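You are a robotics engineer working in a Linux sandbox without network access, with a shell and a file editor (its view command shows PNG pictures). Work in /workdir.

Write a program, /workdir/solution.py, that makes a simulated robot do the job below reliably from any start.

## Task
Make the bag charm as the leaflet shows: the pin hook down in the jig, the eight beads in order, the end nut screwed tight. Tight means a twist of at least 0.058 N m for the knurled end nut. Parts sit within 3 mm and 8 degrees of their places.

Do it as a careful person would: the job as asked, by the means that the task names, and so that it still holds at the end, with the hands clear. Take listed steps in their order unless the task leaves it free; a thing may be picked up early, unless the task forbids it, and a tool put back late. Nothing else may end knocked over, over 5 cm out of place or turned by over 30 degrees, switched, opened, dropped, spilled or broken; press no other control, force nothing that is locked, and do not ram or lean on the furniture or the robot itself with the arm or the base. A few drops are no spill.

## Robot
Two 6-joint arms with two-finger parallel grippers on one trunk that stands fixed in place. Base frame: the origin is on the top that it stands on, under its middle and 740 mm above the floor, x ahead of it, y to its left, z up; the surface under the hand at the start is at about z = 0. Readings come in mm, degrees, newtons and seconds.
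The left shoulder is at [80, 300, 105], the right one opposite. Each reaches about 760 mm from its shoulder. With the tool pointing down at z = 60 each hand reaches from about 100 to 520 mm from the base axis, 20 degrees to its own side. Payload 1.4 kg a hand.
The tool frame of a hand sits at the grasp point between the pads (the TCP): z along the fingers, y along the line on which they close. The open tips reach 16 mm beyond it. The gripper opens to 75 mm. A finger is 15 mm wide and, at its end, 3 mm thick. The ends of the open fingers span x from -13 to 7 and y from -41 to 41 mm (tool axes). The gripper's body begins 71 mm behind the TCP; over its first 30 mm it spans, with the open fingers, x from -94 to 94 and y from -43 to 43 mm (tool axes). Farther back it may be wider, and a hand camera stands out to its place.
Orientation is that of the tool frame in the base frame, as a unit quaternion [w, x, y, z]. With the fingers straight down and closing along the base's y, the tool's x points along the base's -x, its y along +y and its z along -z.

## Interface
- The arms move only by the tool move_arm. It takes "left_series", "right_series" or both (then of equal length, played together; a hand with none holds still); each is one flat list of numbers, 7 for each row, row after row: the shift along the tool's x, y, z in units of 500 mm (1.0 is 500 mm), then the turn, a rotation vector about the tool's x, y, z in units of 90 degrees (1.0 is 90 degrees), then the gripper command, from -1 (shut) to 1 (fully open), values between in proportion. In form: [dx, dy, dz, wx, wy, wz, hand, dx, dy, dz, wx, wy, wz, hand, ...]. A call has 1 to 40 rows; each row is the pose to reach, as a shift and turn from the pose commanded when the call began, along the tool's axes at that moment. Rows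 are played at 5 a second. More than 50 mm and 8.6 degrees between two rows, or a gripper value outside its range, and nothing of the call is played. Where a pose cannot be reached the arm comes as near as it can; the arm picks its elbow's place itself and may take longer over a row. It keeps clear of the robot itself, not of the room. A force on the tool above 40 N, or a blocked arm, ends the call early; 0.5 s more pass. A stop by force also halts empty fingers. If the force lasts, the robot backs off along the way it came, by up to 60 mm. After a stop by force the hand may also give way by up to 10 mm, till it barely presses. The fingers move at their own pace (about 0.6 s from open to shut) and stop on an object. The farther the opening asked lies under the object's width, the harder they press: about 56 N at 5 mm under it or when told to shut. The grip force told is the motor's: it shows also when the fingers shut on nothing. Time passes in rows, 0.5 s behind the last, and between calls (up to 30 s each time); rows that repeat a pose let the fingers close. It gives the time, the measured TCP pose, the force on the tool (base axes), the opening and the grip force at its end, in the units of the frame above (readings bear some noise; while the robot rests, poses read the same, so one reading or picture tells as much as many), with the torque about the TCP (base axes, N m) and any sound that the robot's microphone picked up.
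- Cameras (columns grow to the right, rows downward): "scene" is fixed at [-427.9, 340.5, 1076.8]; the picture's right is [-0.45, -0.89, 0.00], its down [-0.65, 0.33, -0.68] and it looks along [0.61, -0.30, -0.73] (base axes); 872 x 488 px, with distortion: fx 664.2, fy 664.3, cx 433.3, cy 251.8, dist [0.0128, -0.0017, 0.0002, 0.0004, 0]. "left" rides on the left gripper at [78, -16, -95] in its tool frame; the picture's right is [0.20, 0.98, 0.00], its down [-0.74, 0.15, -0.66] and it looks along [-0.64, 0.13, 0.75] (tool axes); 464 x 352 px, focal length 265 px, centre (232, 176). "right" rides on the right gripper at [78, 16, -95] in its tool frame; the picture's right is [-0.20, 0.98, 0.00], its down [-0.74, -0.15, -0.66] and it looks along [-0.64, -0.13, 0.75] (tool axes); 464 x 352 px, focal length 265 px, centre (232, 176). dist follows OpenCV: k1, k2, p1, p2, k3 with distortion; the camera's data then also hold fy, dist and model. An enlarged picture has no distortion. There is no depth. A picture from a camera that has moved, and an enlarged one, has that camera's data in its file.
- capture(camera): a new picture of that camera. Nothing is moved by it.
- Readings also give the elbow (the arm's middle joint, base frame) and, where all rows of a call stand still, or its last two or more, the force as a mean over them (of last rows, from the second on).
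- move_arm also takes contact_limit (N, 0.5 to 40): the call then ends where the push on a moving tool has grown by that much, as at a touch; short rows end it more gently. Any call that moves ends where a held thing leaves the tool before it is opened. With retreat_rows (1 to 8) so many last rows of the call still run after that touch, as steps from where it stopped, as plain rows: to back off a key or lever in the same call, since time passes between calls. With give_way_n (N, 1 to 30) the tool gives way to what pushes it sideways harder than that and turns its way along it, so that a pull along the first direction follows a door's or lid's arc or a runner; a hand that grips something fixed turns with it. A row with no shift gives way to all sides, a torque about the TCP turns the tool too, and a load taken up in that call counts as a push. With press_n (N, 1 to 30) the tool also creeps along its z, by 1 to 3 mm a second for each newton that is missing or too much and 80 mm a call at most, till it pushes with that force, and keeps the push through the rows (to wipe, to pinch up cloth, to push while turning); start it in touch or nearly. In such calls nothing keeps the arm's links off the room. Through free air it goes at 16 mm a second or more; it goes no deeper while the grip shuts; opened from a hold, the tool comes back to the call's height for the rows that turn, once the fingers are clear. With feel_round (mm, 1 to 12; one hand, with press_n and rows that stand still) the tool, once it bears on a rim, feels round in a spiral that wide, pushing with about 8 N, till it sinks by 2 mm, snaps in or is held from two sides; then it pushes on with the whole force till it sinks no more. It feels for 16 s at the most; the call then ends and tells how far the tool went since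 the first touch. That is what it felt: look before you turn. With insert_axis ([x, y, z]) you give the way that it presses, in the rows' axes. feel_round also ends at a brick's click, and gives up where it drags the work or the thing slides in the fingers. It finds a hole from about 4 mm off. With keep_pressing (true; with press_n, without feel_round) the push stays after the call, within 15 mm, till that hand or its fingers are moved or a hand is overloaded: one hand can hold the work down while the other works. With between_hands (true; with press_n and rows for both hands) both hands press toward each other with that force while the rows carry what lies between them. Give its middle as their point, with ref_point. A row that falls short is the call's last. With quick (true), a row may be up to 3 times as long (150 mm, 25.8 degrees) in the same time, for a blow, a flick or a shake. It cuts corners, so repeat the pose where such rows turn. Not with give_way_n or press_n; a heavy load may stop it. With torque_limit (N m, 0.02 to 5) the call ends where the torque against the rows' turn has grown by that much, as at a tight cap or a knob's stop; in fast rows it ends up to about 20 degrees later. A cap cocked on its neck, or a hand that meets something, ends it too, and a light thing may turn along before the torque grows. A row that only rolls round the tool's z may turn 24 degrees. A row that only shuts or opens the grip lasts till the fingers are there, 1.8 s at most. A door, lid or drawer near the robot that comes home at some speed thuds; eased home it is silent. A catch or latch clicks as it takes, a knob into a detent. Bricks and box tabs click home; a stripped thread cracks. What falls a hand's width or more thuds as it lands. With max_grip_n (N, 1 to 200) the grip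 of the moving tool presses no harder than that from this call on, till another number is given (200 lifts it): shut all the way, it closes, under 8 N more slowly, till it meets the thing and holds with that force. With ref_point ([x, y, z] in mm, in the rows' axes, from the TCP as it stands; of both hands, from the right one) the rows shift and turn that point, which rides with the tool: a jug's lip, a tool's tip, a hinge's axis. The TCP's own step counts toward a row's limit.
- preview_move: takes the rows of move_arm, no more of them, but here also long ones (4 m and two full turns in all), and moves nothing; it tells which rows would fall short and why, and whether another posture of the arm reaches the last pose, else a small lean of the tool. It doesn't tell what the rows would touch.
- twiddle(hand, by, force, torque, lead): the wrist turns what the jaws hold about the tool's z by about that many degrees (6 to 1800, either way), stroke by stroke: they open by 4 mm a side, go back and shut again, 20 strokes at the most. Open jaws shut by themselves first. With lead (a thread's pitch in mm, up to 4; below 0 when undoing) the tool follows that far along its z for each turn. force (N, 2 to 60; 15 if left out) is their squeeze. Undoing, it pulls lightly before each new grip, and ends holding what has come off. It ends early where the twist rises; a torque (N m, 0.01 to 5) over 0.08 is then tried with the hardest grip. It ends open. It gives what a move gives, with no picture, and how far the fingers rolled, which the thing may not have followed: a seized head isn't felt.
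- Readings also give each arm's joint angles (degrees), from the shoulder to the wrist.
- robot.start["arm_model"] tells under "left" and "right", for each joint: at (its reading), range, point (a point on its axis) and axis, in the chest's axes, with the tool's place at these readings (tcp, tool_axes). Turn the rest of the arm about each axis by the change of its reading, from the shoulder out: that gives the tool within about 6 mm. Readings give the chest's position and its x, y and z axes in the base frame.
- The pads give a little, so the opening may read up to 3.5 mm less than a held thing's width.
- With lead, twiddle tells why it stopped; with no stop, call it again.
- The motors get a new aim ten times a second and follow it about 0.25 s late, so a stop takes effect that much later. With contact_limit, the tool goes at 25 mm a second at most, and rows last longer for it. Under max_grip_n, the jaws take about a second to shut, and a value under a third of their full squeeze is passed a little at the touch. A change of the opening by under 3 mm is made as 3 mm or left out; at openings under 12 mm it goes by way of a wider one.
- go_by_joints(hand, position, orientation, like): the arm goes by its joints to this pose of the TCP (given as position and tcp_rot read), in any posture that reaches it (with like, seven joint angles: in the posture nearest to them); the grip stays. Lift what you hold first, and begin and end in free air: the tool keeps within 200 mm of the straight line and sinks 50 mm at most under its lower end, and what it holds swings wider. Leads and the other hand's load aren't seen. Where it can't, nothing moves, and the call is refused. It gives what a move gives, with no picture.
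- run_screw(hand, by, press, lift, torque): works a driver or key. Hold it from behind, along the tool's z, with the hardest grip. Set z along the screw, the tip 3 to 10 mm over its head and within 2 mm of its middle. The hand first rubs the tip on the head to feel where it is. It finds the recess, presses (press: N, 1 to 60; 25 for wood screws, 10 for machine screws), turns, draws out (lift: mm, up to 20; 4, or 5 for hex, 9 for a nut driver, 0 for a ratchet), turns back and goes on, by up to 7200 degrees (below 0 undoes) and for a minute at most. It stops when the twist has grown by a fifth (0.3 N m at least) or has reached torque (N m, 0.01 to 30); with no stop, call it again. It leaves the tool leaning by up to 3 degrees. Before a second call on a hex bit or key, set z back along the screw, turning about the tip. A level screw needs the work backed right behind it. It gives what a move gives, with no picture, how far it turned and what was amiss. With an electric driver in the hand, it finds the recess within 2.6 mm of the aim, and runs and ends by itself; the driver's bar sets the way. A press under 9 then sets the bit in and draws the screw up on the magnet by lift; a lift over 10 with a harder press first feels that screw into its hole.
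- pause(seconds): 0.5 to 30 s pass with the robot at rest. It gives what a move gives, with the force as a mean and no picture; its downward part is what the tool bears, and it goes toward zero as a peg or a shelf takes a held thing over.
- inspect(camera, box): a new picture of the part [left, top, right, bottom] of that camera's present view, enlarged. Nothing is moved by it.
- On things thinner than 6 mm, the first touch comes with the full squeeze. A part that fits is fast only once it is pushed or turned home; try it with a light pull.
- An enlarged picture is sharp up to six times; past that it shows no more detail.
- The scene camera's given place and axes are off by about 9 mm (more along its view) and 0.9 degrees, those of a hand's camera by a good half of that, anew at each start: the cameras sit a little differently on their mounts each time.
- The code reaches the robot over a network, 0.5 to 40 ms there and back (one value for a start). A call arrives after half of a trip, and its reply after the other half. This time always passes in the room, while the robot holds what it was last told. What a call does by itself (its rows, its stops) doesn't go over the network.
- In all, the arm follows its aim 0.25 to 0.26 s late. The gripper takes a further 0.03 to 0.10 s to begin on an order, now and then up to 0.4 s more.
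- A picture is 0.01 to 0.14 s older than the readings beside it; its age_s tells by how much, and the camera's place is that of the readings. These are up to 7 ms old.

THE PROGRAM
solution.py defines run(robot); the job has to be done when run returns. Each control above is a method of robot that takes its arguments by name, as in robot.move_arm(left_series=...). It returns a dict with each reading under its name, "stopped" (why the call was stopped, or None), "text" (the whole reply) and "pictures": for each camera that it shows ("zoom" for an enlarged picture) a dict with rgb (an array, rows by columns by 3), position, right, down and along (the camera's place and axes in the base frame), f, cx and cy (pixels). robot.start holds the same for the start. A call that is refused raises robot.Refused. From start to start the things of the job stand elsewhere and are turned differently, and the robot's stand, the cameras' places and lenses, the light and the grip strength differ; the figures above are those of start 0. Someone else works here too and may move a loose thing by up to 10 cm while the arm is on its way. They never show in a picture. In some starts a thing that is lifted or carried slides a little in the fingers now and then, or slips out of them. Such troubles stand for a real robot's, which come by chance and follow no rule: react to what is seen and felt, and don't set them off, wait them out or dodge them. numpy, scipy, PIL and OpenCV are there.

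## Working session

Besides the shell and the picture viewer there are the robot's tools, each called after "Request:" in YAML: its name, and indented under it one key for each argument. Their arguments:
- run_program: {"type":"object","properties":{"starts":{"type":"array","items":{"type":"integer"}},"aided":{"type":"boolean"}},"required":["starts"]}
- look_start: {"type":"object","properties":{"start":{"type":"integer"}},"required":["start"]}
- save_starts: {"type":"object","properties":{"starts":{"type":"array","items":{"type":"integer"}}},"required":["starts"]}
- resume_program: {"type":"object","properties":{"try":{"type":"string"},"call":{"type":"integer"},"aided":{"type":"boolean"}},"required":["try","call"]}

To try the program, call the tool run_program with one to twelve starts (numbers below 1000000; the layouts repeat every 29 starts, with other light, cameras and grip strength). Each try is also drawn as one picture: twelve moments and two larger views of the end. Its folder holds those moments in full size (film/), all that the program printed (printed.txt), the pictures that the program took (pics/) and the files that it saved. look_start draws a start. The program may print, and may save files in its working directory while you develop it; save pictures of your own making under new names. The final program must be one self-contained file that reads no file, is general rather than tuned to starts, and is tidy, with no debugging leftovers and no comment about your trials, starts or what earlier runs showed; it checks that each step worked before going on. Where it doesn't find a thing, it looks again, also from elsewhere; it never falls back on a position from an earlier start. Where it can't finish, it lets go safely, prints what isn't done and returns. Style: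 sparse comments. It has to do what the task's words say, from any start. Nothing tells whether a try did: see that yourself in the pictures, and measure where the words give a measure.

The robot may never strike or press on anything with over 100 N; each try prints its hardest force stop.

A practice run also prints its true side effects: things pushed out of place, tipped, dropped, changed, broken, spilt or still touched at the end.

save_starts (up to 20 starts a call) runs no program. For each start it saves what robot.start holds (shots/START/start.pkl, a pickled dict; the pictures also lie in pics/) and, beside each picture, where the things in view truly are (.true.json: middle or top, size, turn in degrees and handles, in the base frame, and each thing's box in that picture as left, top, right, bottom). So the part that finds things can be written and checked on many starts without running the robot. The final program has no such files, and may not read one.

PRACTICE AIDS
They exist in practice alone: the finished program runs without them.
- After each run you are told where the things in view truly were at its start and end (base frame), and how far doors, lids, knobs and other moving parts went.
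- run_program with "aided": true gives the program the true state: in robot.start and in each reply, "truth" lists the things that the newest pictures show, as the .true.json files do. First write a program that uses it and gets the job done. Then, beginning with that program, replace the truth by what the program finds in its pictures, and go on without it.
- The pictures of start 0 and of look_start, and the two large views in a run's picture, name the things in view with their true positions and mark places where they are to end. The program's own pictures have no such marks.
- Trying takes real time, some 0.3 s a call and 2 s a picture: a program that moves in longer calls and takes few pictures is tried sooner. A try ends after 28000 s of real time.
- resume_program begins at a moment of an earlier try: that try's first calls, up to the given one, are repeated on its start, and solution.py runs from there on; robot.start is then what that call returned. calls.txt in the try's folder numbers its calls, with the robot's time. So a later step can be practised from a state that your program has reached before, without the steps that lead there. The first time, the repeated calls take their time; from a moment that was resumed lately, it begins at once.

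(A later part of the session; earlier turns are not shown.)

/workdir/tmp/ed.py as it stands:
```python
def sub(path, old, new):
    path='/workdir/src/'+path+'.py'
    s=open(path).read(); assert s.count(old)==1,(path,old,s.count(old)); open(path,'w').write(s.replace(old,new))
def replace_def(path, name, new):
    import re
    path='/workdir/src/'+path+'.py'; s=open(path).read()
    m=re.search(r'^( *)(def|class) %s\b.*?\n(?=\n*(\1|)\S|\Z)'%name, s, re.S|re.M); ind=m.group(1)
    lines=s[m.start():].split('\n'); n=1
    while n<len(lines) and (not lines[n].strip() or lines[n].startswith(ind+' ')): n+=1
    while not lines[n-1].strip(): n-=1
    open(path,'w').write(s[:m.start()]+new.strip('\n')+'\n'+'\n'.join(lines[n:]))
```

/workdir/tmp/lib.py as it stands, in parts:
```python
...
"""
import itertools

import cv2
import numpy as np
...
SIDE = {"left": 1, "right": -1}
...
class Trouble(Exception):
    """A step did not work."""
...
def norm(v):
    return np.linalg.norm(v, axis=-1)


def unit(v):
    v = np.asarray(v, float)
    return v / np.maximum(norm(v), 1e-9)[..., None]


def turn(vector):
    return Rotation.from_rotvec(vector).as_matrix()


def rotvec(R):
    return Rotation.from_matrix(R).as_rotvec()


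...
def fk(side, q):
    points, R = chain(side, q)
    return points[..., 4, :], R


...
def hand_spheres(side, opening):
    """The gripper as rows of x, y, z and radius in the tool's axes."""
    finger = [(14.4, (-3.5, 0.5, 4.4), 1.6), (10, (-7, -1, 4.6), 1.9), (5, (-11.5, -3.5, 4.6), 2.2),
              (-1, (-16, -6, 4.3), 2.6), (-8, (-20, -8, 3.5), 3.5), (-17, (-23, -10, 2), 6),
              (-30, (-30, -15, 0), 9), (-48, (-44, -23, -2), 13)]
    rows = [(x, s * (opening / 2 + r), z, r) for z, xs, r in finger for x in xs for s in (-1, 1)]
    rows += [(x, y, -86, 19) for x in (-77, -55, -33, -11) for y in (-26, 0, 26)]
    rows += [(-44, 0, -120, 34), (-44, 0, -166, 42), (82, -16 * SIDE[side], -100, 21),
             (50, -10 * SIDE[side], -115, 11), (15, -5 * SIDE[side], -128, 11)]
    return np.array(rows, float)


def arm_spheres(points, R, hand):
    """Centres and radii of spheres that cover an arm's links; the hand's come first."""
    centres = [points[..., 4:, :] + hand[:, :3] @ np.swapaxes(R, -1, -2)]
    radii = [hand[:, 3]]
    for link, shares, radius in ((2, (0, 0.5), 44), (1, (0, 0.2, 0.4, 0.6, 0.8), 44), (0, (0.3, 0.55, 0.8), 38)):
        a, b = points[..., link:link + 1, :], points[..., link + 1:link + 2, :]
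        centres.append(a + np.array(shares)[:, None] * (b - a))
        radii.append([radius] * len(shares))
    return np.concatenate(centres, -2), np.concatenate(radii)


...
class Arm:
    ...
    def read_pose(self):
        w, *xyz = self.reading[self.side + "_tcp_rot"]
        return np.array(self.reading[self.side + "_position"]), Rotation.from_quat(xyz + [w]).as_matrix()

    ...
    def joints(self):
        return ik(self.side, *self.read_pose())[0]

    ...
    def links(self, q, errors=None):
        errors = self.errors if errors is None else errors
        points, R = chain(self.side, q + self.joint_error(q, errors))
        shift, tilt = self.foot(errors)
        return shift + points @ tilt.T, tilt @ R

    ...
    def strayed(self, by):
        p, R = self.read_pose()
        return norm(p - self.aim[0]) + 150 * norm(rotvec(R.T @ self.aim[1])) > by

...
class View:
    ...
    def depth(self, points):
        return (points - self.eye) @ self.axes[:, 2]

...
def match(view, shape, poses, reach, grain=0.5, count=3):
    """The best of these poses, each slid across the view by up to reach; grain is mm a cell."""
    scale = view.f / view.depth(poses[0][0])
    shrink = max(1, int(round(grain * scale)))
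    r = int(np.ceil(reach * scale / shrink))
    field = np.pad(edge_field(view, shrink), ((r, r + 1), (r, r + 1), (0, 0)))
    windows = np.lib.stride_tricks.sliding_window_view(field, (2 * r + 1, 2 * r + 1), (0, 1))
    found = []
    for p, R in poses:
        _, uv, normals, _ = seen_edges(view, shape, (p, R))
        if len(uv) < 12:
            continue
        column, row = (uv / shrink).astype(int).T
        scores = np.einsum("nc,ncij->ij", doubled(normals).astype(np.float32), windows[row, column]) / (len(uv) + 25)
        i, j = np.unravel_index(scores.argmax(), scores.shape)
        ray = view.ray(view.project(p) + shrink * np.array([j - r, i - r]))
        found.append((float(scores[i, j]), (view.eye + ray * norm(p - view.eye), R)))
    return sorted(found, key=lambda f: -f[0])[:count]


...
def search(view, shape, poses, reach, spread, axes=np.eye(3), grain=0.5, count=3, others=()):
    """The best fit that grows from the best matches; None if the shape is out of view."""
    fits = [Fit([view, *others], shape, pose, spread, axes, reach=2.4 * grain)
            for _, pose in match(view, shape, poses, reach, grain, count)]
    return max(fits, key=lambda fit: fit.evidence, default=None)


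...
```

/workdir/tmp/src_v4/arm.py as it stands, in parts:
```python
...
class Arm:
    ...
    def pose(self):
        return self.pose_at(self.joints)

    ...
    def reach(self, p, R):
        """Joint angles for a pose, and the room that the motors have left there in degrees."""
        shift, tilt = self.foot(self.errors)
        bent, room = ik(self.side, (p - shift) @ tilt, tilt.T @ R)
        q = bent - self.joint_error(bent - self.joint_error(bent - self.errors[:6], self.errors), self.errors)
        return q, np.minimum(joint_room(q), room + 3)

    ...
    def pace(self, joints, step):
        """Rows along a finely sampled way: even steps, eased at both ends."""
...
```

```bash
cd /workdir && for s in 0 3 11 19; do echo "== $s"; awk '/STEP screw/{f=1} f' runs/026_start$s/out.txt | grep "TWIST\|nut_gap" | sed -E 's/.*nut_gap.*-> /g=/; s/.*TWIST /T /' | tr '\n' ' ' | sed 's/ g=/\ng=/g' | awk '{printf "%s:%s/%s[%s] ", $1,$3,$5,$NF}'; echo; done | fold -w 230
```

```text
== 0
g=3.97:0.05/0.00[k68] g=3.73:0.01/0.01[k-37] g=3.58:0.06/0.00[k-142] g=3.40:0.06/-0.02[k114] g=2.90:0.01/0.00[k9] g=2.77:0.05/0.02[k-95] g=2.59:0.08/-0.03[k161] g=2.41:0.05/0.00[k56] g=2.36:0.05/0.06[k-48] g=2.18:0.02/0.02[k-152] 
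g=2.01:0.08/0.03[k103] g=1.84:0.02/0.00[k-1] g=1.71:0.07/0.00[k-105] g=1.45:0.06/0.07[k150] g=1.34:0.06/0.02[k46] g=1.16:0.09/0.02[k-58] g=0.91:0.08/0.02[k-163] g=0.73:0.04/-0.02[k93] g=0.39:0.05/0.04[k-12] g=0.20:0.13/0.02[k-114]
 g=0.24:0.10/0.01[k152] g=-0.02:0.13/0.04[k55] g=0.12:0.13/0.00[k-34] g=0.03:0.22/0.07[k-33] g=0.16:/[g=0.16] 
== 3
g=4.13:0.04/0.02[k3] g=3.83:0.07/-0.04[k-102] g=3.69:0.07/-0.02[k153] g=3.34:0.07/0.00[k48] g=2.89:0.01/-0.02[k-57] g=2.77:0.04/0.00[k-162] g=2.56:0.05/0.00[k93] g=2.30:0.02/0.03[k-12] g=2.17:0.03/-0.06[k-116] g=2.04:0.10/0.01[k13
8] g=1.86:0.05/0.01[k33] g=1.64:0.04/0.03[k-71] g=1.45:0.03/0.03[k-176] g=1.36:0.08/0.01[k79] g=1.14:0.01/-0.02[k-26] g=1.07:0.04/0.03[k-131] g=0.89:0.04/0.05[k124] g=0.72:0.04/0.00[k20] g=0.57:0.08/-0.02[k-85] g=0.35:0.14/-0.01[k
173] g=0.45:0.24/0.05[k124] g=0.38:0.20/0.03[k123] g=0.40:0.20/0.00[k123] g=0.42:/[g=0.42] 
== 11
g=3.89:0.04/0.02[k135] g=3.64:0.08/0.04[k26] g=3.45:0.10/-0.02[k-84] g=3.29:0.07/0.00[k165] g=2.82:0.05/0.02[k56] g=2.61:0.05/0.04[k-54] g=2.42:0.02/0.03[k-163] g=2.20:0.07/0.01[k87] g=2.07:0.07/0.04[k-22] g=2.02:0.06/0.01[k-132] 
g=1.75:0.03/-0.01[k119] g=1.55:0.08/0.05[k9] g=1.39:0.06/0.04[k-100] g=1.13:0.08/0.04[k151] g=0.91:0.10/0.03[k42] g=0.81:0.07/0.03[k-67] g=0.60:0.09/0.07[k-177] g=0.40:0.09/0.06[k73] g=0.19:0.06/0.01[k-36] g=0.18:0.16/0.06[k-98] g
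=0.28:0.25/0.04[k-110] g=0.25:0.22/0.03[k-111] g=0.30:/[g=0.30] 
== 19
g=4.22:0.05/-0.01[k13] g=3.89:0.02/-0.02[k-92] g=3.73:0.04/0.01[k163] g=3.48:0.06/0.00[k59] g=3.00:0.03/-0.05[k-46] g=2.87:0.10/-0.01[k-150] g=2.64:0.05/0.04[k105] g=2.51:0.03/0.00[k0] g=2.27:0.04/0.01[k-104] g=2.11:0.04/0.02[k151
] g=1.99:0.06/0.05[k47] g=1.79:0.06/0.01[k-58] g=1.59:-0.01/0.02[k-162] g=1.41:0.02/0.05[k94] g=1.25:0.03/0.04[k-11] g=1.06:0.07/0.03[k-115] g=0.81:0.08/0.00[k140] g=0.69:0.10/0.02[k36] g=0.56:0.07/0.02[k-69] g=0.40:0.12/-0.01[k-1
66] g=0.41:0.20/0.01[k159] g=0.34:0.16/0.04[k158] g=0.35:0.28/0.04[k157] g=0.37:0.19/0.02[k156] g=0.43:/[g=0.43] 
```

```bash
cd /workdir; for s in 0 5; do grep -n -B12 "not seen from two" runs/026_start$s/out.txt | head -13 | cut -c1-260 | sed -E 's/grasp\([^)]*\)//'; done; grep -n -B12 "MISHAP" runs/026_start3/out.txt | cut -c1-230 | sed -E 's/grasp\([^)]*\)//' | head -60
```

```text
286- 764 c472       go right [228.8 -51.8 210.4] err [-0.2  0.3 -0.4] F [1.2, 0.5, 0.2] open 16.6
287- 765 c473    spot_held(v237  ([233.29 -48.24 200.08],arr) True) -> fit([233.8 -47.2 200.4] z[ 0.02  0.04 -1.  ] s0.48 e38 sh0.83)
288- 766 c474    spot_held(v238  ([233.82 -47.16 200.39],arr) False) -> fit([233.7 -46.  200.6] z[ 0.01  0.03 -1.  ] s0.58 e53 sh0.75)
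289- 766 c474   measure( [233.52 -48.58 184.02] 30 (,([233.52 -48.58 180.02],arr))) -> ([233.65 -47.18 200.44],arr)
290- 768 c476       go right [228.6 -52.6 210.2] err [-0.3  0.1  0.1] F [-0.2, -1.2, -0.8] open 16.6
291- 769 c477    spot_held(v239  ([233.19 -48.52 200.61],arr) True) -> fit([234.7 -48.9 198.4] z[-0.16 -0.16 -0.97] s0.44 e22 sh0.87)
292- 770 c478    spot_held(v240  ([234.74 -48.93 198.45],arr) False) -> fit([233.4 -52.3 201.3] z[-0.12 -0.17 -0.98] s0.31 e2 sh0.48)
293- 772 c480    spot_held(v241  ([234.74 -48.93 198.45],arr) False) -> None
294- 774 c482    spot_held(v242  ([234.74 -48.93 198.45],arr) False) -> None
295- 777 c484    spot_held(v243  ([234.74 -48.93 198.45],arr) False) -> None
296- 780 c486    spot_held(v244  ([234.74 -48.93 198.45],arr) False) -> None
297- 783 c488    spot_held(v245  ([234.74 -48.93 198.45],arr) False) -> None
298: 783 c488   measure( [233.52 -48.58 184.02] 30 (,([233.52 -48.58 180.02],arr))) TROUBLE the held purple part was not seen from two sides
281- 632 c502   measure( [278.98  99.71 183.97] 30 (,([278.98  99.71 179.97],arr))) -> ([278.64 102.05 203.04],arr)
282- 635 c504       go left [278.9 100.5 209.3] err [ 0.3  0.  -0.1] F [-1.0, 0.3, -0.4] open 16.6
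283- 636 c506    spot_held(v279  ([279.28  99.75 200.42],arr) True) -> fit([279.5  99.3 200. ] z[-0. -0. -1.] s0.59 e55 sh0.59)
284- 639 c508    spot_held(v280  ([279.51  99.26 200.05],arr) False) -> fit([279.5 101.7 200.4] z[-0.  0. -1.] s0.46 e29 sh1.00)
285- 639 c508   measure( [278.98  99.71 183.97] 30 (,([278.98  99.71 179.97],arr))) -> ([279.54  99.3  200.01],arr)
286- 643 c511       go left [278.7 100.9 209.7] err [ 0.2 -0.9 -0.2] F [-0.3, 0.8, 1.1] open 16.6
287- 644 c513    spot_held(v282  ([279.17  98.89 200.24],arr) True) -> fit([279.1 100.6 200.9] z[-0.01  0.01 -1.  ] s0.51 e38 sh1.00)
288- 648 c515    spot_held(v283  ([279.13 100.58 200.94],arr) False) -> fit([278.   98.7 198.7] z[-0.01  0.01 -1.  ] s0.56 e53 sh0.64)
289- 649 c516    spot_held(v284  ([278.01  98.71 198.68],arr) False) -> fit([278.2  98.9 198.6] z[-0.01  0.   -1.  ] s0.54 e50 sh0.64)
290- 652 c518    spot_held(v285  ([278.01  98.71 198.68],arr) False) -> fit([278.5  99.2 198.8] z[-0.    0.01 -1.  ] s0.62 e77 sh0.74)
291- 654 c520    spot_held(v286  ([278.46  99.21 198.85],arr) False) -> fit([278.6  99.4 198.8] z[-0.01  0.01 -1.  ] s0.64 e81 sh0.75)
292- 657 c522    spot_held(v287  ([278.64  99.4  198.84],arr) False) -> fit([278.5  99.3 198.9] z[-0.01  0.   -1.  ] s0.57 e64 sh0.75)
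293: 657 c522   measure( [278.98  99.71 183.97] 30 (,([278.98  99.71 179.97],arr))) TROUBLE the held purple part was not seen from two sides
12- 279 c181 TRUTH 
13- 279 c181 checkpoint take_stock0
14- 279 c181 STEP stand_pin
15- 293 c185   examine_pin([409.67 -96.19  21.49] [0. 1. 0.]) -> True
16- 293 c185  find_pin() -> None
17- 301 c185  plan(pin@[409.7 -32.1  21.5] z[ 0.01 -1.    0.  ]) -> 
18- 306 c187   refit(pin@[409.7 -32.1  21.5] z[ 0.01 -1.    0.  ] (v156)) -> None
19- 308 c189       go right [411.8 -78.7  40.6] err [ 0.4 -0.4 -0.4] F [1.0, -1.5, 0.5] open 19.3
20- 308 c190   refit(pin@[411.  -29.7  21.3] z[ 0.01 -1.   -0.03] (v156,v157)) -> None
21- 309 c192       go right [410.8 -72.2  29.3] err [-0.4  0.3  0.3] F [-0.6, -0.3, 1.5] open 19.3
22- 310 c193       shut right 25 -> 8.2
23- 312 c194  take() TROUBLE the pin part is not in the fingers
24: 312 c194 MISHAP stand_pin the pin part is not in the fingers
--
397- 882 c593    spot_held(v290  ([284.05 150.14 189.6 ],arr) True) -> fit([283.2 151.9 190.3] z[0.   0.01 1.  ] s0.69 e79 sh0.92)
398- 883 c594    spot_held(v291  ([283.24 151.9  190.32],arr) False) -> fit([284.3 152.2 189.3] z[-0.    0.02  1.  ] s0.64 e33 sh0.65)
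399- 883 c594   measure( [284.55 150.55 184.  ] 30 (,([284.55 150.55 180.  ],arr))) -> ([284.7  151.28 189.63],arr)
400- 883 c594  align( [284.55 150.55 189.5 ] arr [284.55 150.55 184.  ] 30 (,([284.55 150.55 180.  ],arr))) -> arr
401- 885 c595       go left [277.5 153.  190.5] err [ 0.6 -0.1  0.6] F [0.9, -0.5, 1.7] open 17.4
402- 888 c596       go left [277.5 153.  179.5] err [-0.  -0.6 -0.4] F [3.1, -0.4, 3.0] open 17.4
403- 888 c596  lower( ([284.55 150.55 178.5 ],[284.55 150.55 167.5 ]) arr) -> True
404- 889 c597   spot_held(v292  ([284.48 149.93 167.11],arr)) -> fit([282.  149.3 166.2] z[ 0. -0.  1.] s0.63 e68 sh0.93)
405- 890 c598   spot_held(v293  ([284.48 149.93 167.11],arr)) -> fit([284.1 148.  166.9] z[ 0.01 -0.    1.  ] s0.46 e24 sh0.68)
406- 890 c598  beside_pin() -> False
407- 893 c599       go left [277.5 153.  179. ] err [ 0.8  0.3 -0.2] F [0.8, -1.2, 1.8] open 17.4
408- 904 c607  confirm(gold@[284.5 150.6 166. ] z[-0.  0.  1.]) -> None
409: 904 c607 MISHAP thread the gold part is not in its place
```

```bash
cd /workdir && python tmp/show.py w276 026_0 237-245 026_5 279-287 026_3 156 157 292-298; sed -n 24,40p runs/026_start3/out.txt | cut -c1-200;  sed -n 409,425p runs/026_start3/out.txt | cut -c1-200
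```

```text
 312 c194 MISHAP stand_pin the pin part is not in the fingers
 312 c194 STEP traced
 315 c194     plan(pin@[312.5 590.2   4.5] z[ 0.64 -0.77  0.  ]) -> grasp(left hp[28.   0.  34.6] axis[-0.82  0.   -0.57] open19)
 315 c194    handy_way(left [351.1  544.26   0.  ] pin@[410.3 -32.2  21.6] z[ 0.01 -1.   -0.01]) -> ([ 0.64 -0.77  0.  ],1.00)
 320 c194     plan(pin@[ 360.  -360.     4.5] z[0. 1. 0.]) -> grasp(right hp[31.1  0.  29.2] axis[-0.91  0.   -0.42] open19)
 320 c194    handy_way(right [ 360. -300.    0.] pin@[410.3 -32.2  21.6] z[ 0.01 -1.   -0.01]) -> ([0. 1. 0.],1.00)
 326 c196     carry(grasp(right hp[27.5  0.6 29.8] axis[-0.82 -0.   -0.58] open19)) -> (arr,[410.32 -32.15  22.64])
 329 c198       go right [410.4 -71.9  30.6] err [-0.4 -0.  -0.5] F [1.0, 0.2, -0.7] open 7.9
 330 c200    put_down(grasp(right hp[27.5  0.6 29.8] axis[-0.82 -0.   -0.58] open19)) -> None
 330 c200   let_go() -> None
 334 c201   park(left) -> None
 335 c202   park(right) -> None
 335 c202  recover() -> None
 336 c203 TRUTH 
 336 c203 checkpoint traced0
 336 c203 STEP stand_pin
 347 c207   examine_pin([410.82 -92.14  21.76] [ 0.01 -1.   -0.  ]) -> True
 904 c607 MISHAP thread the gold part is not in its place
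 904 c607 STEP traced
 904 c607   let_go() -> None
 906 c608   park(left) -> None
 910 c609   park(right) -> None
 914 c612    stance(1.80) -> ([283.61 150.48  35.33],arr)
 916 c614    square_up(purple@[284.5 150.6 133. ] z[-0.  0.  1.]) -> None
 916 c614   straighten() -> None
 916 c615   confirm(gold@[284.5 150.6 166. ] z[-0.  0.  1.] 0.36) -> fit([284.3 150.  166.3] z[ 0.   -0.01  1.  ] s0.58 e61 sh1.00)
 916 c615  recover() -> None
 918 c616 TRUTH charm [280 150  93] y90 t0 | purple [280 150 133] y-177 t0
 918 c616 checkpoint traced9
 918 c616 STEP start_nut
 922 c618  examine(nut@[ 192.3 -143.6    7.6] z[ 0. -0.  1.]) -> True
 925 c618  plan(nut@[ 192.9 -143.4    7.6] z[ 0. -0.  1.]) -> grasp(left hp[ 0.2  0.  12.5] axis[-0.5   0.   -0.87] open31)
 929 c619   park(right [-1.39  0.51  1.44  0.96 -0.44 -0.91]) -> None
 932 c621   refit(nut@[ 192.9 -143.4    7.6] z[ 0. -0.  1.] (v304)) -> None
```

View /workdir/tmp/o.png

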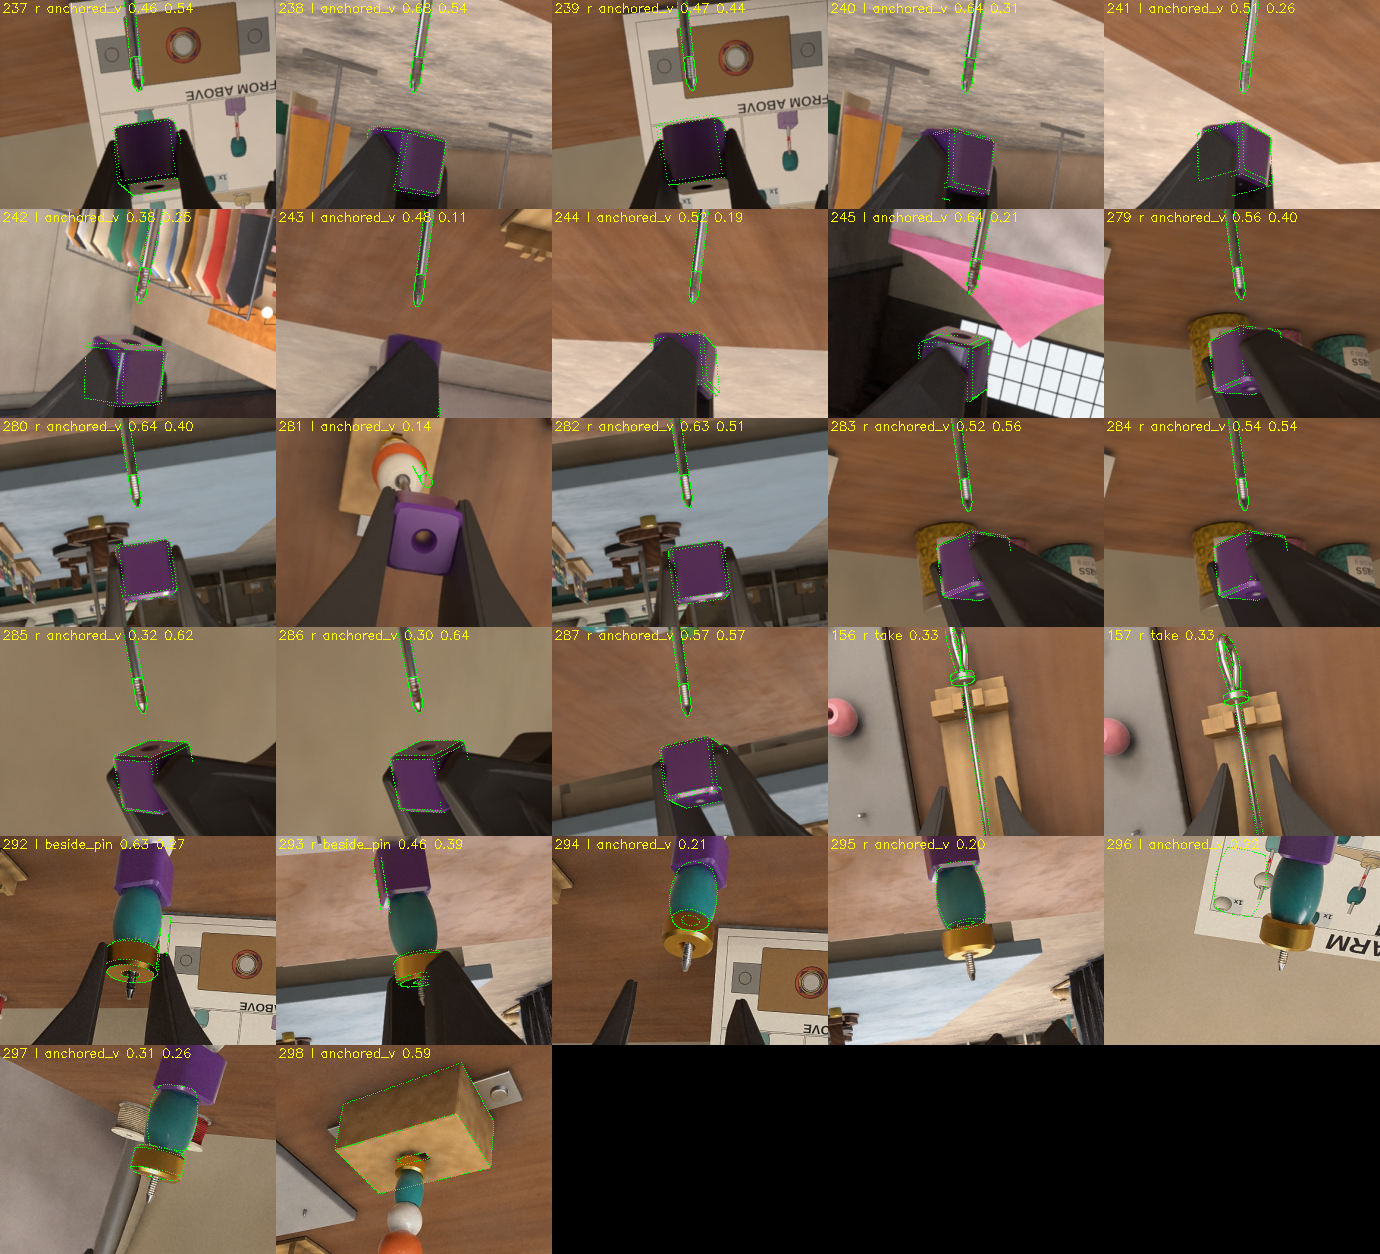

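```bash
cd /workdir && cat > tmp/e1.py <<'E'
from ed import *
sub('world','''(-30, (-30, -15, 0), 9), (-48, (-44, -23, -2), 13)]''','''(-30, (-30, -15, 0), 9), (-48, (-44, -23, -2), 13), (-64, (-84, -63, -33, -3), 13)]''')
sub('world','''             (50, -10 * SIDE[side], -115, 11), (15, -5 * SIDE[side], -128, 11)]''','''             (50, -11 * SIDE[side], -110, 11), (15, -7 * SIDE[side], -115, 11)]''')
sub('world','''    """Centres and radii of spheres that cover an arm's links; the hand's come first."""
    centres = [points[..., 4:, :] + hand[:, :3] @ np.swapaxes(R, -1, -2)]
    radii = [hand[:, 3]]
''','''    """Centres and radii of spheres that cover an arm: the hand's, those of the wrist's motor, and ten on the links."""
    upper, fore, wrist = np.moveaxis(np.diff(points[..., :4, None, :], axis=-3), -3, 0)
    outward = unit(np.cross(wrist, np.cross(upper, fore)))
    centres = [points[..., 4:, :] + hand[:, :3] @ np.swapaxes(R, -1, -2),
               points[..., 3:4, :] + np.array([[42], [72]]) * outward - 0.05 * wrist]
    radii = [hand[:, 3], [34, 34]]
''')
sub('shapes','''    scale = view.f / view.depth(poses[0][0])
''','''    if view.depth(poses[0][0]) < 30:
        return []
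    scale = view.f / view.depth(poses[0][0])
''')

# arm: rows, preview, blocked arm
replace_def('arm','play','''
    def rows(self, joints, grip):
        (p, R), (points, axes) = self.aim, fk(self.side, joints)
        rows = np.c_[(points - p) @ R / 500, rotvec(R.T @ axes) / (np.pi / 2),
                     np.full(len(joints), np.clip(grip / 37.5 - 1, -1, 1))]
        return {self.side + "_series": rows.ravel().tolist()}

    def may_pass(self, joints, grip):
        """Whether the robot's own guard lets the arm take all of these joint angles."""
        lead = np.linspace(self.aimed_joints, joints[0], 8)[1:-1]
        text = self.robot.preview_move(**self.rows(np.r_[lead, joints], grip))["text"]
        short = re.search(r"fall short: row ([\\d, ]+)", text)
        return not short or int(short[1].split(",")[-1]) <= len(lead)

    def play(self, joints, grip=None, **options):
        """Plays joint angles as rows."""
        self.grip = self.grip if grip is None else grip
        for first in range(0, len(joints), 40):
            part = joints[first:first + 40]
            self.reading = self.robot.move_arm(**self.rows(part, self.grip), **options)
            self.aim, why, text = fk(self.side, part[-1]), self.reading["stopped"], self.reading["text"]
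            if why or (self.strayed(2.5) and "out of reach" in text) or f"{self.side} forearm leant" in text:
                self.refused.append(part[-1])
                self.aim = self.read_pose()
                raise Trouble(why or "the arm did not get to a pose")
''')
sub('kin','import itertools\n','import itertools\nimport re\n')
E
grep -rhno "the [a-z ]* leant on[^,]*" runs/0*/out.txt | sed 's/^[0-9]*://' | sort | uniq -c; grep -h "STRAYED" runs/026*/out.txt | awk '{print $5,$7,$10}' | sort -n | tr '\n' ';' | cut -c1-1200; echo; grep -h "out of reach" runs/02[256]*/out.txt | grep TEXT | sed -E 's/.*TEXT move_arm //' | cut -c1-200 | head -3
```

```text
     23 the left forearm leant on something
      2 the left upper arm leant on something
      1 the right forearm leant on something
9.3 2.0 2;9.3 2.7 4;10.4 2.9 4;10.8 2.8 30;16.8 4.6 3;22.8 5.9 2;28.9 7.0 3;33.5 8.1 3;35.6 8.9 2;35.7 8.7 3;54.1 13.1 3;78.8 18.9 3;

left hand out of reach, approached as far as the arm can: row 1 (row 1: the arm would meet the robot's body; short by 3.0 mm and 0.0 degrees)
left hand out of reach, approached as far as the arm can: row 1 (row 1: the arm would meet the robot's body; short by 3.0 mm and 0.0 degrees)
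left hand out of reach, approached as far as the arm can: row 2 (row 2: the arm would meet the robot's body; short by 3.0 mm and 0.0 degrees)
```

```bash
cd /workdir && python - <<'E'
s=open('tmp/e1.py').read()
s=s.replace(''' or f"{self.side} forearm leant" in text:''',':')
s+='''
replace_def('arm','line',\'\'\'
    def way_to(self, p, R):
        """The joint angles along a straight way of the aim; None if it leaves the arm's reach."""
        p0, R0 = self.aimed_pose
        share = np.linspace(0, 1, 30)[:, None]
        joints, room = self.reach(p0 + share * (p - p0), R0 @ turn(share * rotvec(R0.T @ R)))
        return None if room.min() < min(0, room[0] - 0.5) else joints

    def line(self, p, R, step=12.0):
        joints = self.way_to(p, R)
        if joints is None:
            raise Trouble("a pose is out of reach")
        self.play(self.pace(joints, step))
\'\'\')
replace_def('arm','shift',\'\'\'
    def shift(self, by, swing=(0, 0, 0), step=12.0):
        p, R = self.aimed_pose
        self.line(p + by, turn(swing) @ R, step)

    def back_off(self, by):
        """Draws the hand back along its fingers, or as nearly so as the joints allow."""
        p, R = self.aimed_pose
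        for length, slant in itertools.product((by, by / 2), (0, 0.4, -0.4, 1, -1, 2.5)):
            way = length * unit(slant * np.sign(R[2, 0]) * R[:, 0] - R[:, 2])
            if way[2] > -1 and self.way_to(p + way, R) is not None:
                return self.shift(way)
\'\'\')
replace_def('arm','go',\'\'\'
    def go(self, p, R, tolerance=0.7, tries=3, step=12.0):
        """Moves straight until the pose that is read is the given one."""
        start = self.aimed_pose
        for _ in range(tries):
            self.shift(p - self.pose[0], rotvec(R @ self.pose[1].T), step)
            if self.strayed(30) or "leant on" in self.reading["text"]:
                self.refused.append(self.aimed_joints)
                self.line(*start)
                raise Trouble("the arm is blocked")
            if norm(p - self.pose[0]) < tolerance:
                return
\'\'\')
sub('arm','        return self.play(np.array([self.aimed_joints] * 2), opening, **options)','        self.play(np.array([self.aimed_joints] * 2), opening, **options)')
'''
open('tmp/e1.py','w').write(s)
E
PYTHONPATH=tmp python tmp/e1.py; grep -n "\.line(\|\.shift(\|\.go(\|\.play(\|\.follow(" src/{scene,survey,find,plan,job}.py; sed -n 95,175p src/arm.py; cat tmp/t23.py tmp/lay.py
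```

```text
src/scene.py:235:        arm.follow(path[1:], **options)
src/scene.py:257:                    arm.follow(find_path(arm.joints, q, lambda qs: self.clearance(arm, qs), 22)[1:])
src/plan.py:32:        return self.arm.go(*self.tool(p, R), **options)
src/job.py:34:            arm.go(p - back * R[:, 2], R)
src/job.py:43:    arm.shift(lift_from(arm, p))
src/job.py:58:    arm.shift(-RETREAT * arm.pose[1][:, 2])
src/job.py:69:        grasp.arm.shift(way[2] * UP)
src/job.py:204:    return grasp.arm.play(grasp.arm.reach(*grasp.tool(centre, spin(2, yaws)))[0], **options)
src/job.py:294:    arm.go(p, R, step=6.0)
src/job.py:301:    arm.shift(-RETREAT * arm.pose[1][:, 2])
src/job.py:444:        grasp.arm.shift((clear - p[2]) * UP)
src/job.py:544:            return arm.shift(RETREAT * UP)
src/job.py:574:            arm.shift(-25 * arm.pose[1][:, 2])
        (p, R), (points, axes) = self.aim, fk(self.side, joints)
        rows = np.c_[(points - p) @ R / 500, rotvec(R.T @ axes) / (np.pi / 2),
                     np.full(len(joints), np.clip(grip / 37.5 - 1, -1, 1))]
        return {self.side + "_series": rows.ravel().tolist()}

    def may_pass(self, joints, grip):
        """Whether the robot's own guard lets the arm take all of these joint angles."""
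        lead = np.linspace(self.aimed_joints, joints[0], 8)[1:-1]
        text = self.robot.preview_move(**self.rows(np.r_[lead, joints], grip))["text"]
        short = re.search(r"fall short: row ([\d, ]+)", text)
        return not short or int(short[1].split(",")[-1]) <= len(lead)

    def play(self, joints, grip=None, **options):
        """Plays joint angles as rows."""
        self.grip = self.grip if grip is None else grip
        for first in range(0, len(joints), 40):
            part = joints[first:first + 40]
            self.reading = self.robot.move_arm(**self.rows(part, self.grip), **options)
            self.aim, why, text = fk(self.side, part[-1]), self.reading["stopped"], self.reading["text"]
            if why or (self.strayed(2.5) and "out of reach" in text):
                self.refused.append(part[-1])
                self.aim = self.read_pose()
                raise Trouble(why or "the arm did not get to a pose")

    def strayed(self, by):
        p, R = self.read_pose()
        return norm(p - self.aim[0]) + 150 * norm(rotvec(R.T @ self.aim[1])) > by

    def pace(self, joints, step):
        """Rows along a finely sampled way: even steps, eased at both ends."""
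        points, axes = fk(self.side, joints)
        turns = norm(rotvec(np.swapaxes(axes[:-1], 1, 2) @ axes[1:]))
        cost = np.maximum(norm(np.diff(points, axis=0)) / step, turns / min(7.5 * DEG, step * 0.5 * DEG))
        cost = np.r_[0, np.cumsum(cost + 1e-9)]
        count = int(np.ceil(cost[-1])) + 1
        speed = np.ones(count)
        speed[[0, -1]] = 0.5
        at = np.cumsum(speed) / speed.sum() * cost[-1]
        return np.stack([np.interp(at, cost, j) for j in joints.T], 1)

    def follow(self, corners, step=36.0, grip=None):
        corners = [self.aimed_joints] + list(corners)
        fine = np.concatenate([np.linspace(a, b, 40) for a, b in zip(corners, corners[1:])])
        self.play(self.pace(fine, step), grip)
        if self.strayed(10):
            self.aim = self.read_pose()

    def way_to(self, p, R):
        """The joint angles along a straight way of the aim; None if it leaves the arm's reach."""
        p0, R0 = self.aimed_pose
        share = np.linspace(0, 1, 30)[:, None]
        joints, room = self.reach(p0 + share * (p - p0), R0 @ turn(share * rotvec(R0.T @ R)))
        return None if room.min() < min(0, room[0] - 0.5) else joints

    def line(self, p, R, step=12.0):
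        joints = self.way_to(p, R)
        if joints is None:
            raise Trouble("a pose is out of reach")
        self.play(self.pace(joints, step))

    def shift(self, by, swing=(0, 0, 0), step=12.0):
        p, R = self.aimed_pose
        self.line(p + by, turn(swing) @ R, step)

    def back_off(self, by):
        """Draws the hand back along its fingers, or as nearly so as the joints allow."""
        p, R = self.aimed_pose
        for length, slant in itertools.product((by, by / 2), (0, 0.4, -0.4, 1, -1, 2.5)):
            way = length * unit(slant * np.sign(R[2, 0]) * R[:, 0] - R[:, 2])
            if way[2] > -1 and self.way_to(p + way, R) is not None:
                return self.shift(way)

    def go(self, p, R, tolerance=0.7, tries=3, step=12.0):
        """Moves straight until the pose that is read is the given one."""
        start = self.aimed_pose
        for _ in range(tries):
            self.shift(p - self.pose[0], rotvec(R @ self.pose[1].T), step)
            if self.strayed(30) or "leant on" in self.reading["text"]:
                self.refused.append(self.aimed_joints)
                self.line(*start)
                raise Trouble("the arm is blocked")
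from lay import *
def tell(g):
    if g is None: return 'NONE'
    p,R=g.tool(*g.part.pose); 
    z=g.p[2] if g.part.kind is not PIN else -g.p@g.R[:,2]
    return '%s t%.0f/%.0f z%.0f o%.0f'%(g.arm.side[0],np.degrees(np.arctan2(-R[2,0],-R[2,2])),np.degrees(np.arcsin(R[2,1])),z,g.opening-g.width)
for s in map(int,sys.argv[1:]):
    b,T=layout(s); t=time.time(); out=[]
    def do(part,goal):
        g=plan(b,part,goal)
        if g is None:
            G=onto_table(b,part)
            for b.daring in (0,8,15,22):
                g=plan(b,part,G,True); r=g and G(g)
                if g: break
            out.append("daring %d"%b.daring); b.daring=0
            out.append('%s STAGE %s -> %s'%(part.kind.name,tell(g),r and (r[1][:,2],r[3])))
            if part.kind is PIN and r:
                way=r[1][:,2]; b.pin=Pin(lying_pin(r[3]+60*way-4.5*UP,unit(way*[1,1,0]),np.pi/2)); out.append('then '+tell(plan(b,b.pin,goal)))
        else: r=goal(g); out.append('%s %s'%(part.kind.name[:2],tell(g))+' d%.0f'%(r[3][2]-seat))
    seat=33.5; do(b.pin,into_jig(b)); t1=time.time()-t
    b.pin=Pin((b.jig[0]+JIG_TOP*UP,b.jig[1])); top=COLLAR
    for n in ORDER+['nut']:
        k=KINDS[n]; c=[p for p in b.parts if p.kind is k and not p.placed]; part=c[0] if c else None
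        seat=33.5+top+k.height/2
        if part: do(part,onto_thread(b,b.pin.at(top+NUT_RESTS+5.5)) if k is NUT else onto_pin(b,k,top+k.height/2+2))
        else: part=Part(k,(0,0)); b.parts.append(part)
        part.p,part.R,part.placed=b.pin.at(top+k.height/2),b.pin.R,True; top+=k.height
    print(s,'%.0f/%.0fs'%(t1,time.time()-t),' | '.join(out),flush=True)
from ds import *
JIGS={0:(233,-47,135),1:(180,-50),2:(280,50),3:(280,150),4:(280,150),5:(280,100),6:(280,-50),7:(280,-50),8:(180,-100),9:(180,0),10:(280,50),11:(350,-20,0),12:(180,50),13:(280,150),14:(230,0),15:(280,150),16:(180,-50),17:(280,50),18:(280,50),19:(280,100),20:(280,150),21:(280,50),22:(280,50),23:(280,-50),24:(305,-191,135),25:(280,150),26:(280,0),27:(280,0),28:(180,50)}
def allthings(s):
    T=[]
    for c in ('scene','left','right'):
        for t in json.load(open(f'/workdir/shots/{s}/pics/000_{c}.true.json'))['things']:
            if not any(u['name']==t['name'] and u['centre']==t['centre'] for u in T): T.append(t)
    return T
def layout(s):
    start=pickle.load(open(f'/workdir/shots/{s}/start.pkl','rb')); b=Bench(types.SimpleNamespace(start=start)); T=allthings(s)
    get=lambda n:[t for t in T if t['name']==n]
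    P=lambda t:(np.array(t['centre'])*[1,1,0],spin(2,t['yaw']*DEG))
    b.boards=[P(t) for t in get('bead board')]
    pin=get('charm pin')[0]; way=spin(2,(pin['yaw']-90)*DEG)@X
    b.pin=Pin((np.array(pin['centre'])*[1,1,0]+21.5*UP-59.35*way,np.c_[UP,np.cross(way,UP),way]@spin(2,17*DEG)))
    b.rest=(b.pin.at(63.5)*[1,1,0],spin(2,(pin['yaw']-90)*DEG))
    b.leaflet=find_leaflet([b.make_view(b.scene,start['pictures']['scene'])])[0]; b.leaflet_doubt=15
    if get('leaflet'):
        t=get('leaflet')[0]; R=spin(2,t['yaw']*DEG); b.leaflet=(np.array(t['centre'])*[1,1,0]-R@Y*67,t['yaw']*DEG)
    b.clutter=np.full(Mosaic.SHAPE,500.,np.float32)
    for k,c,tilt,yaw in truth(s): b.parts.append(Part(KINDS[k],(c,spin(2,yaw*DEG)@spin(1,tilt*DEG))))
    j=JIGS[s]+(90,); b.jig=(np.array([j[0],j[1],0.]),spin(2,j[2]*DEG))
    return b,T
```

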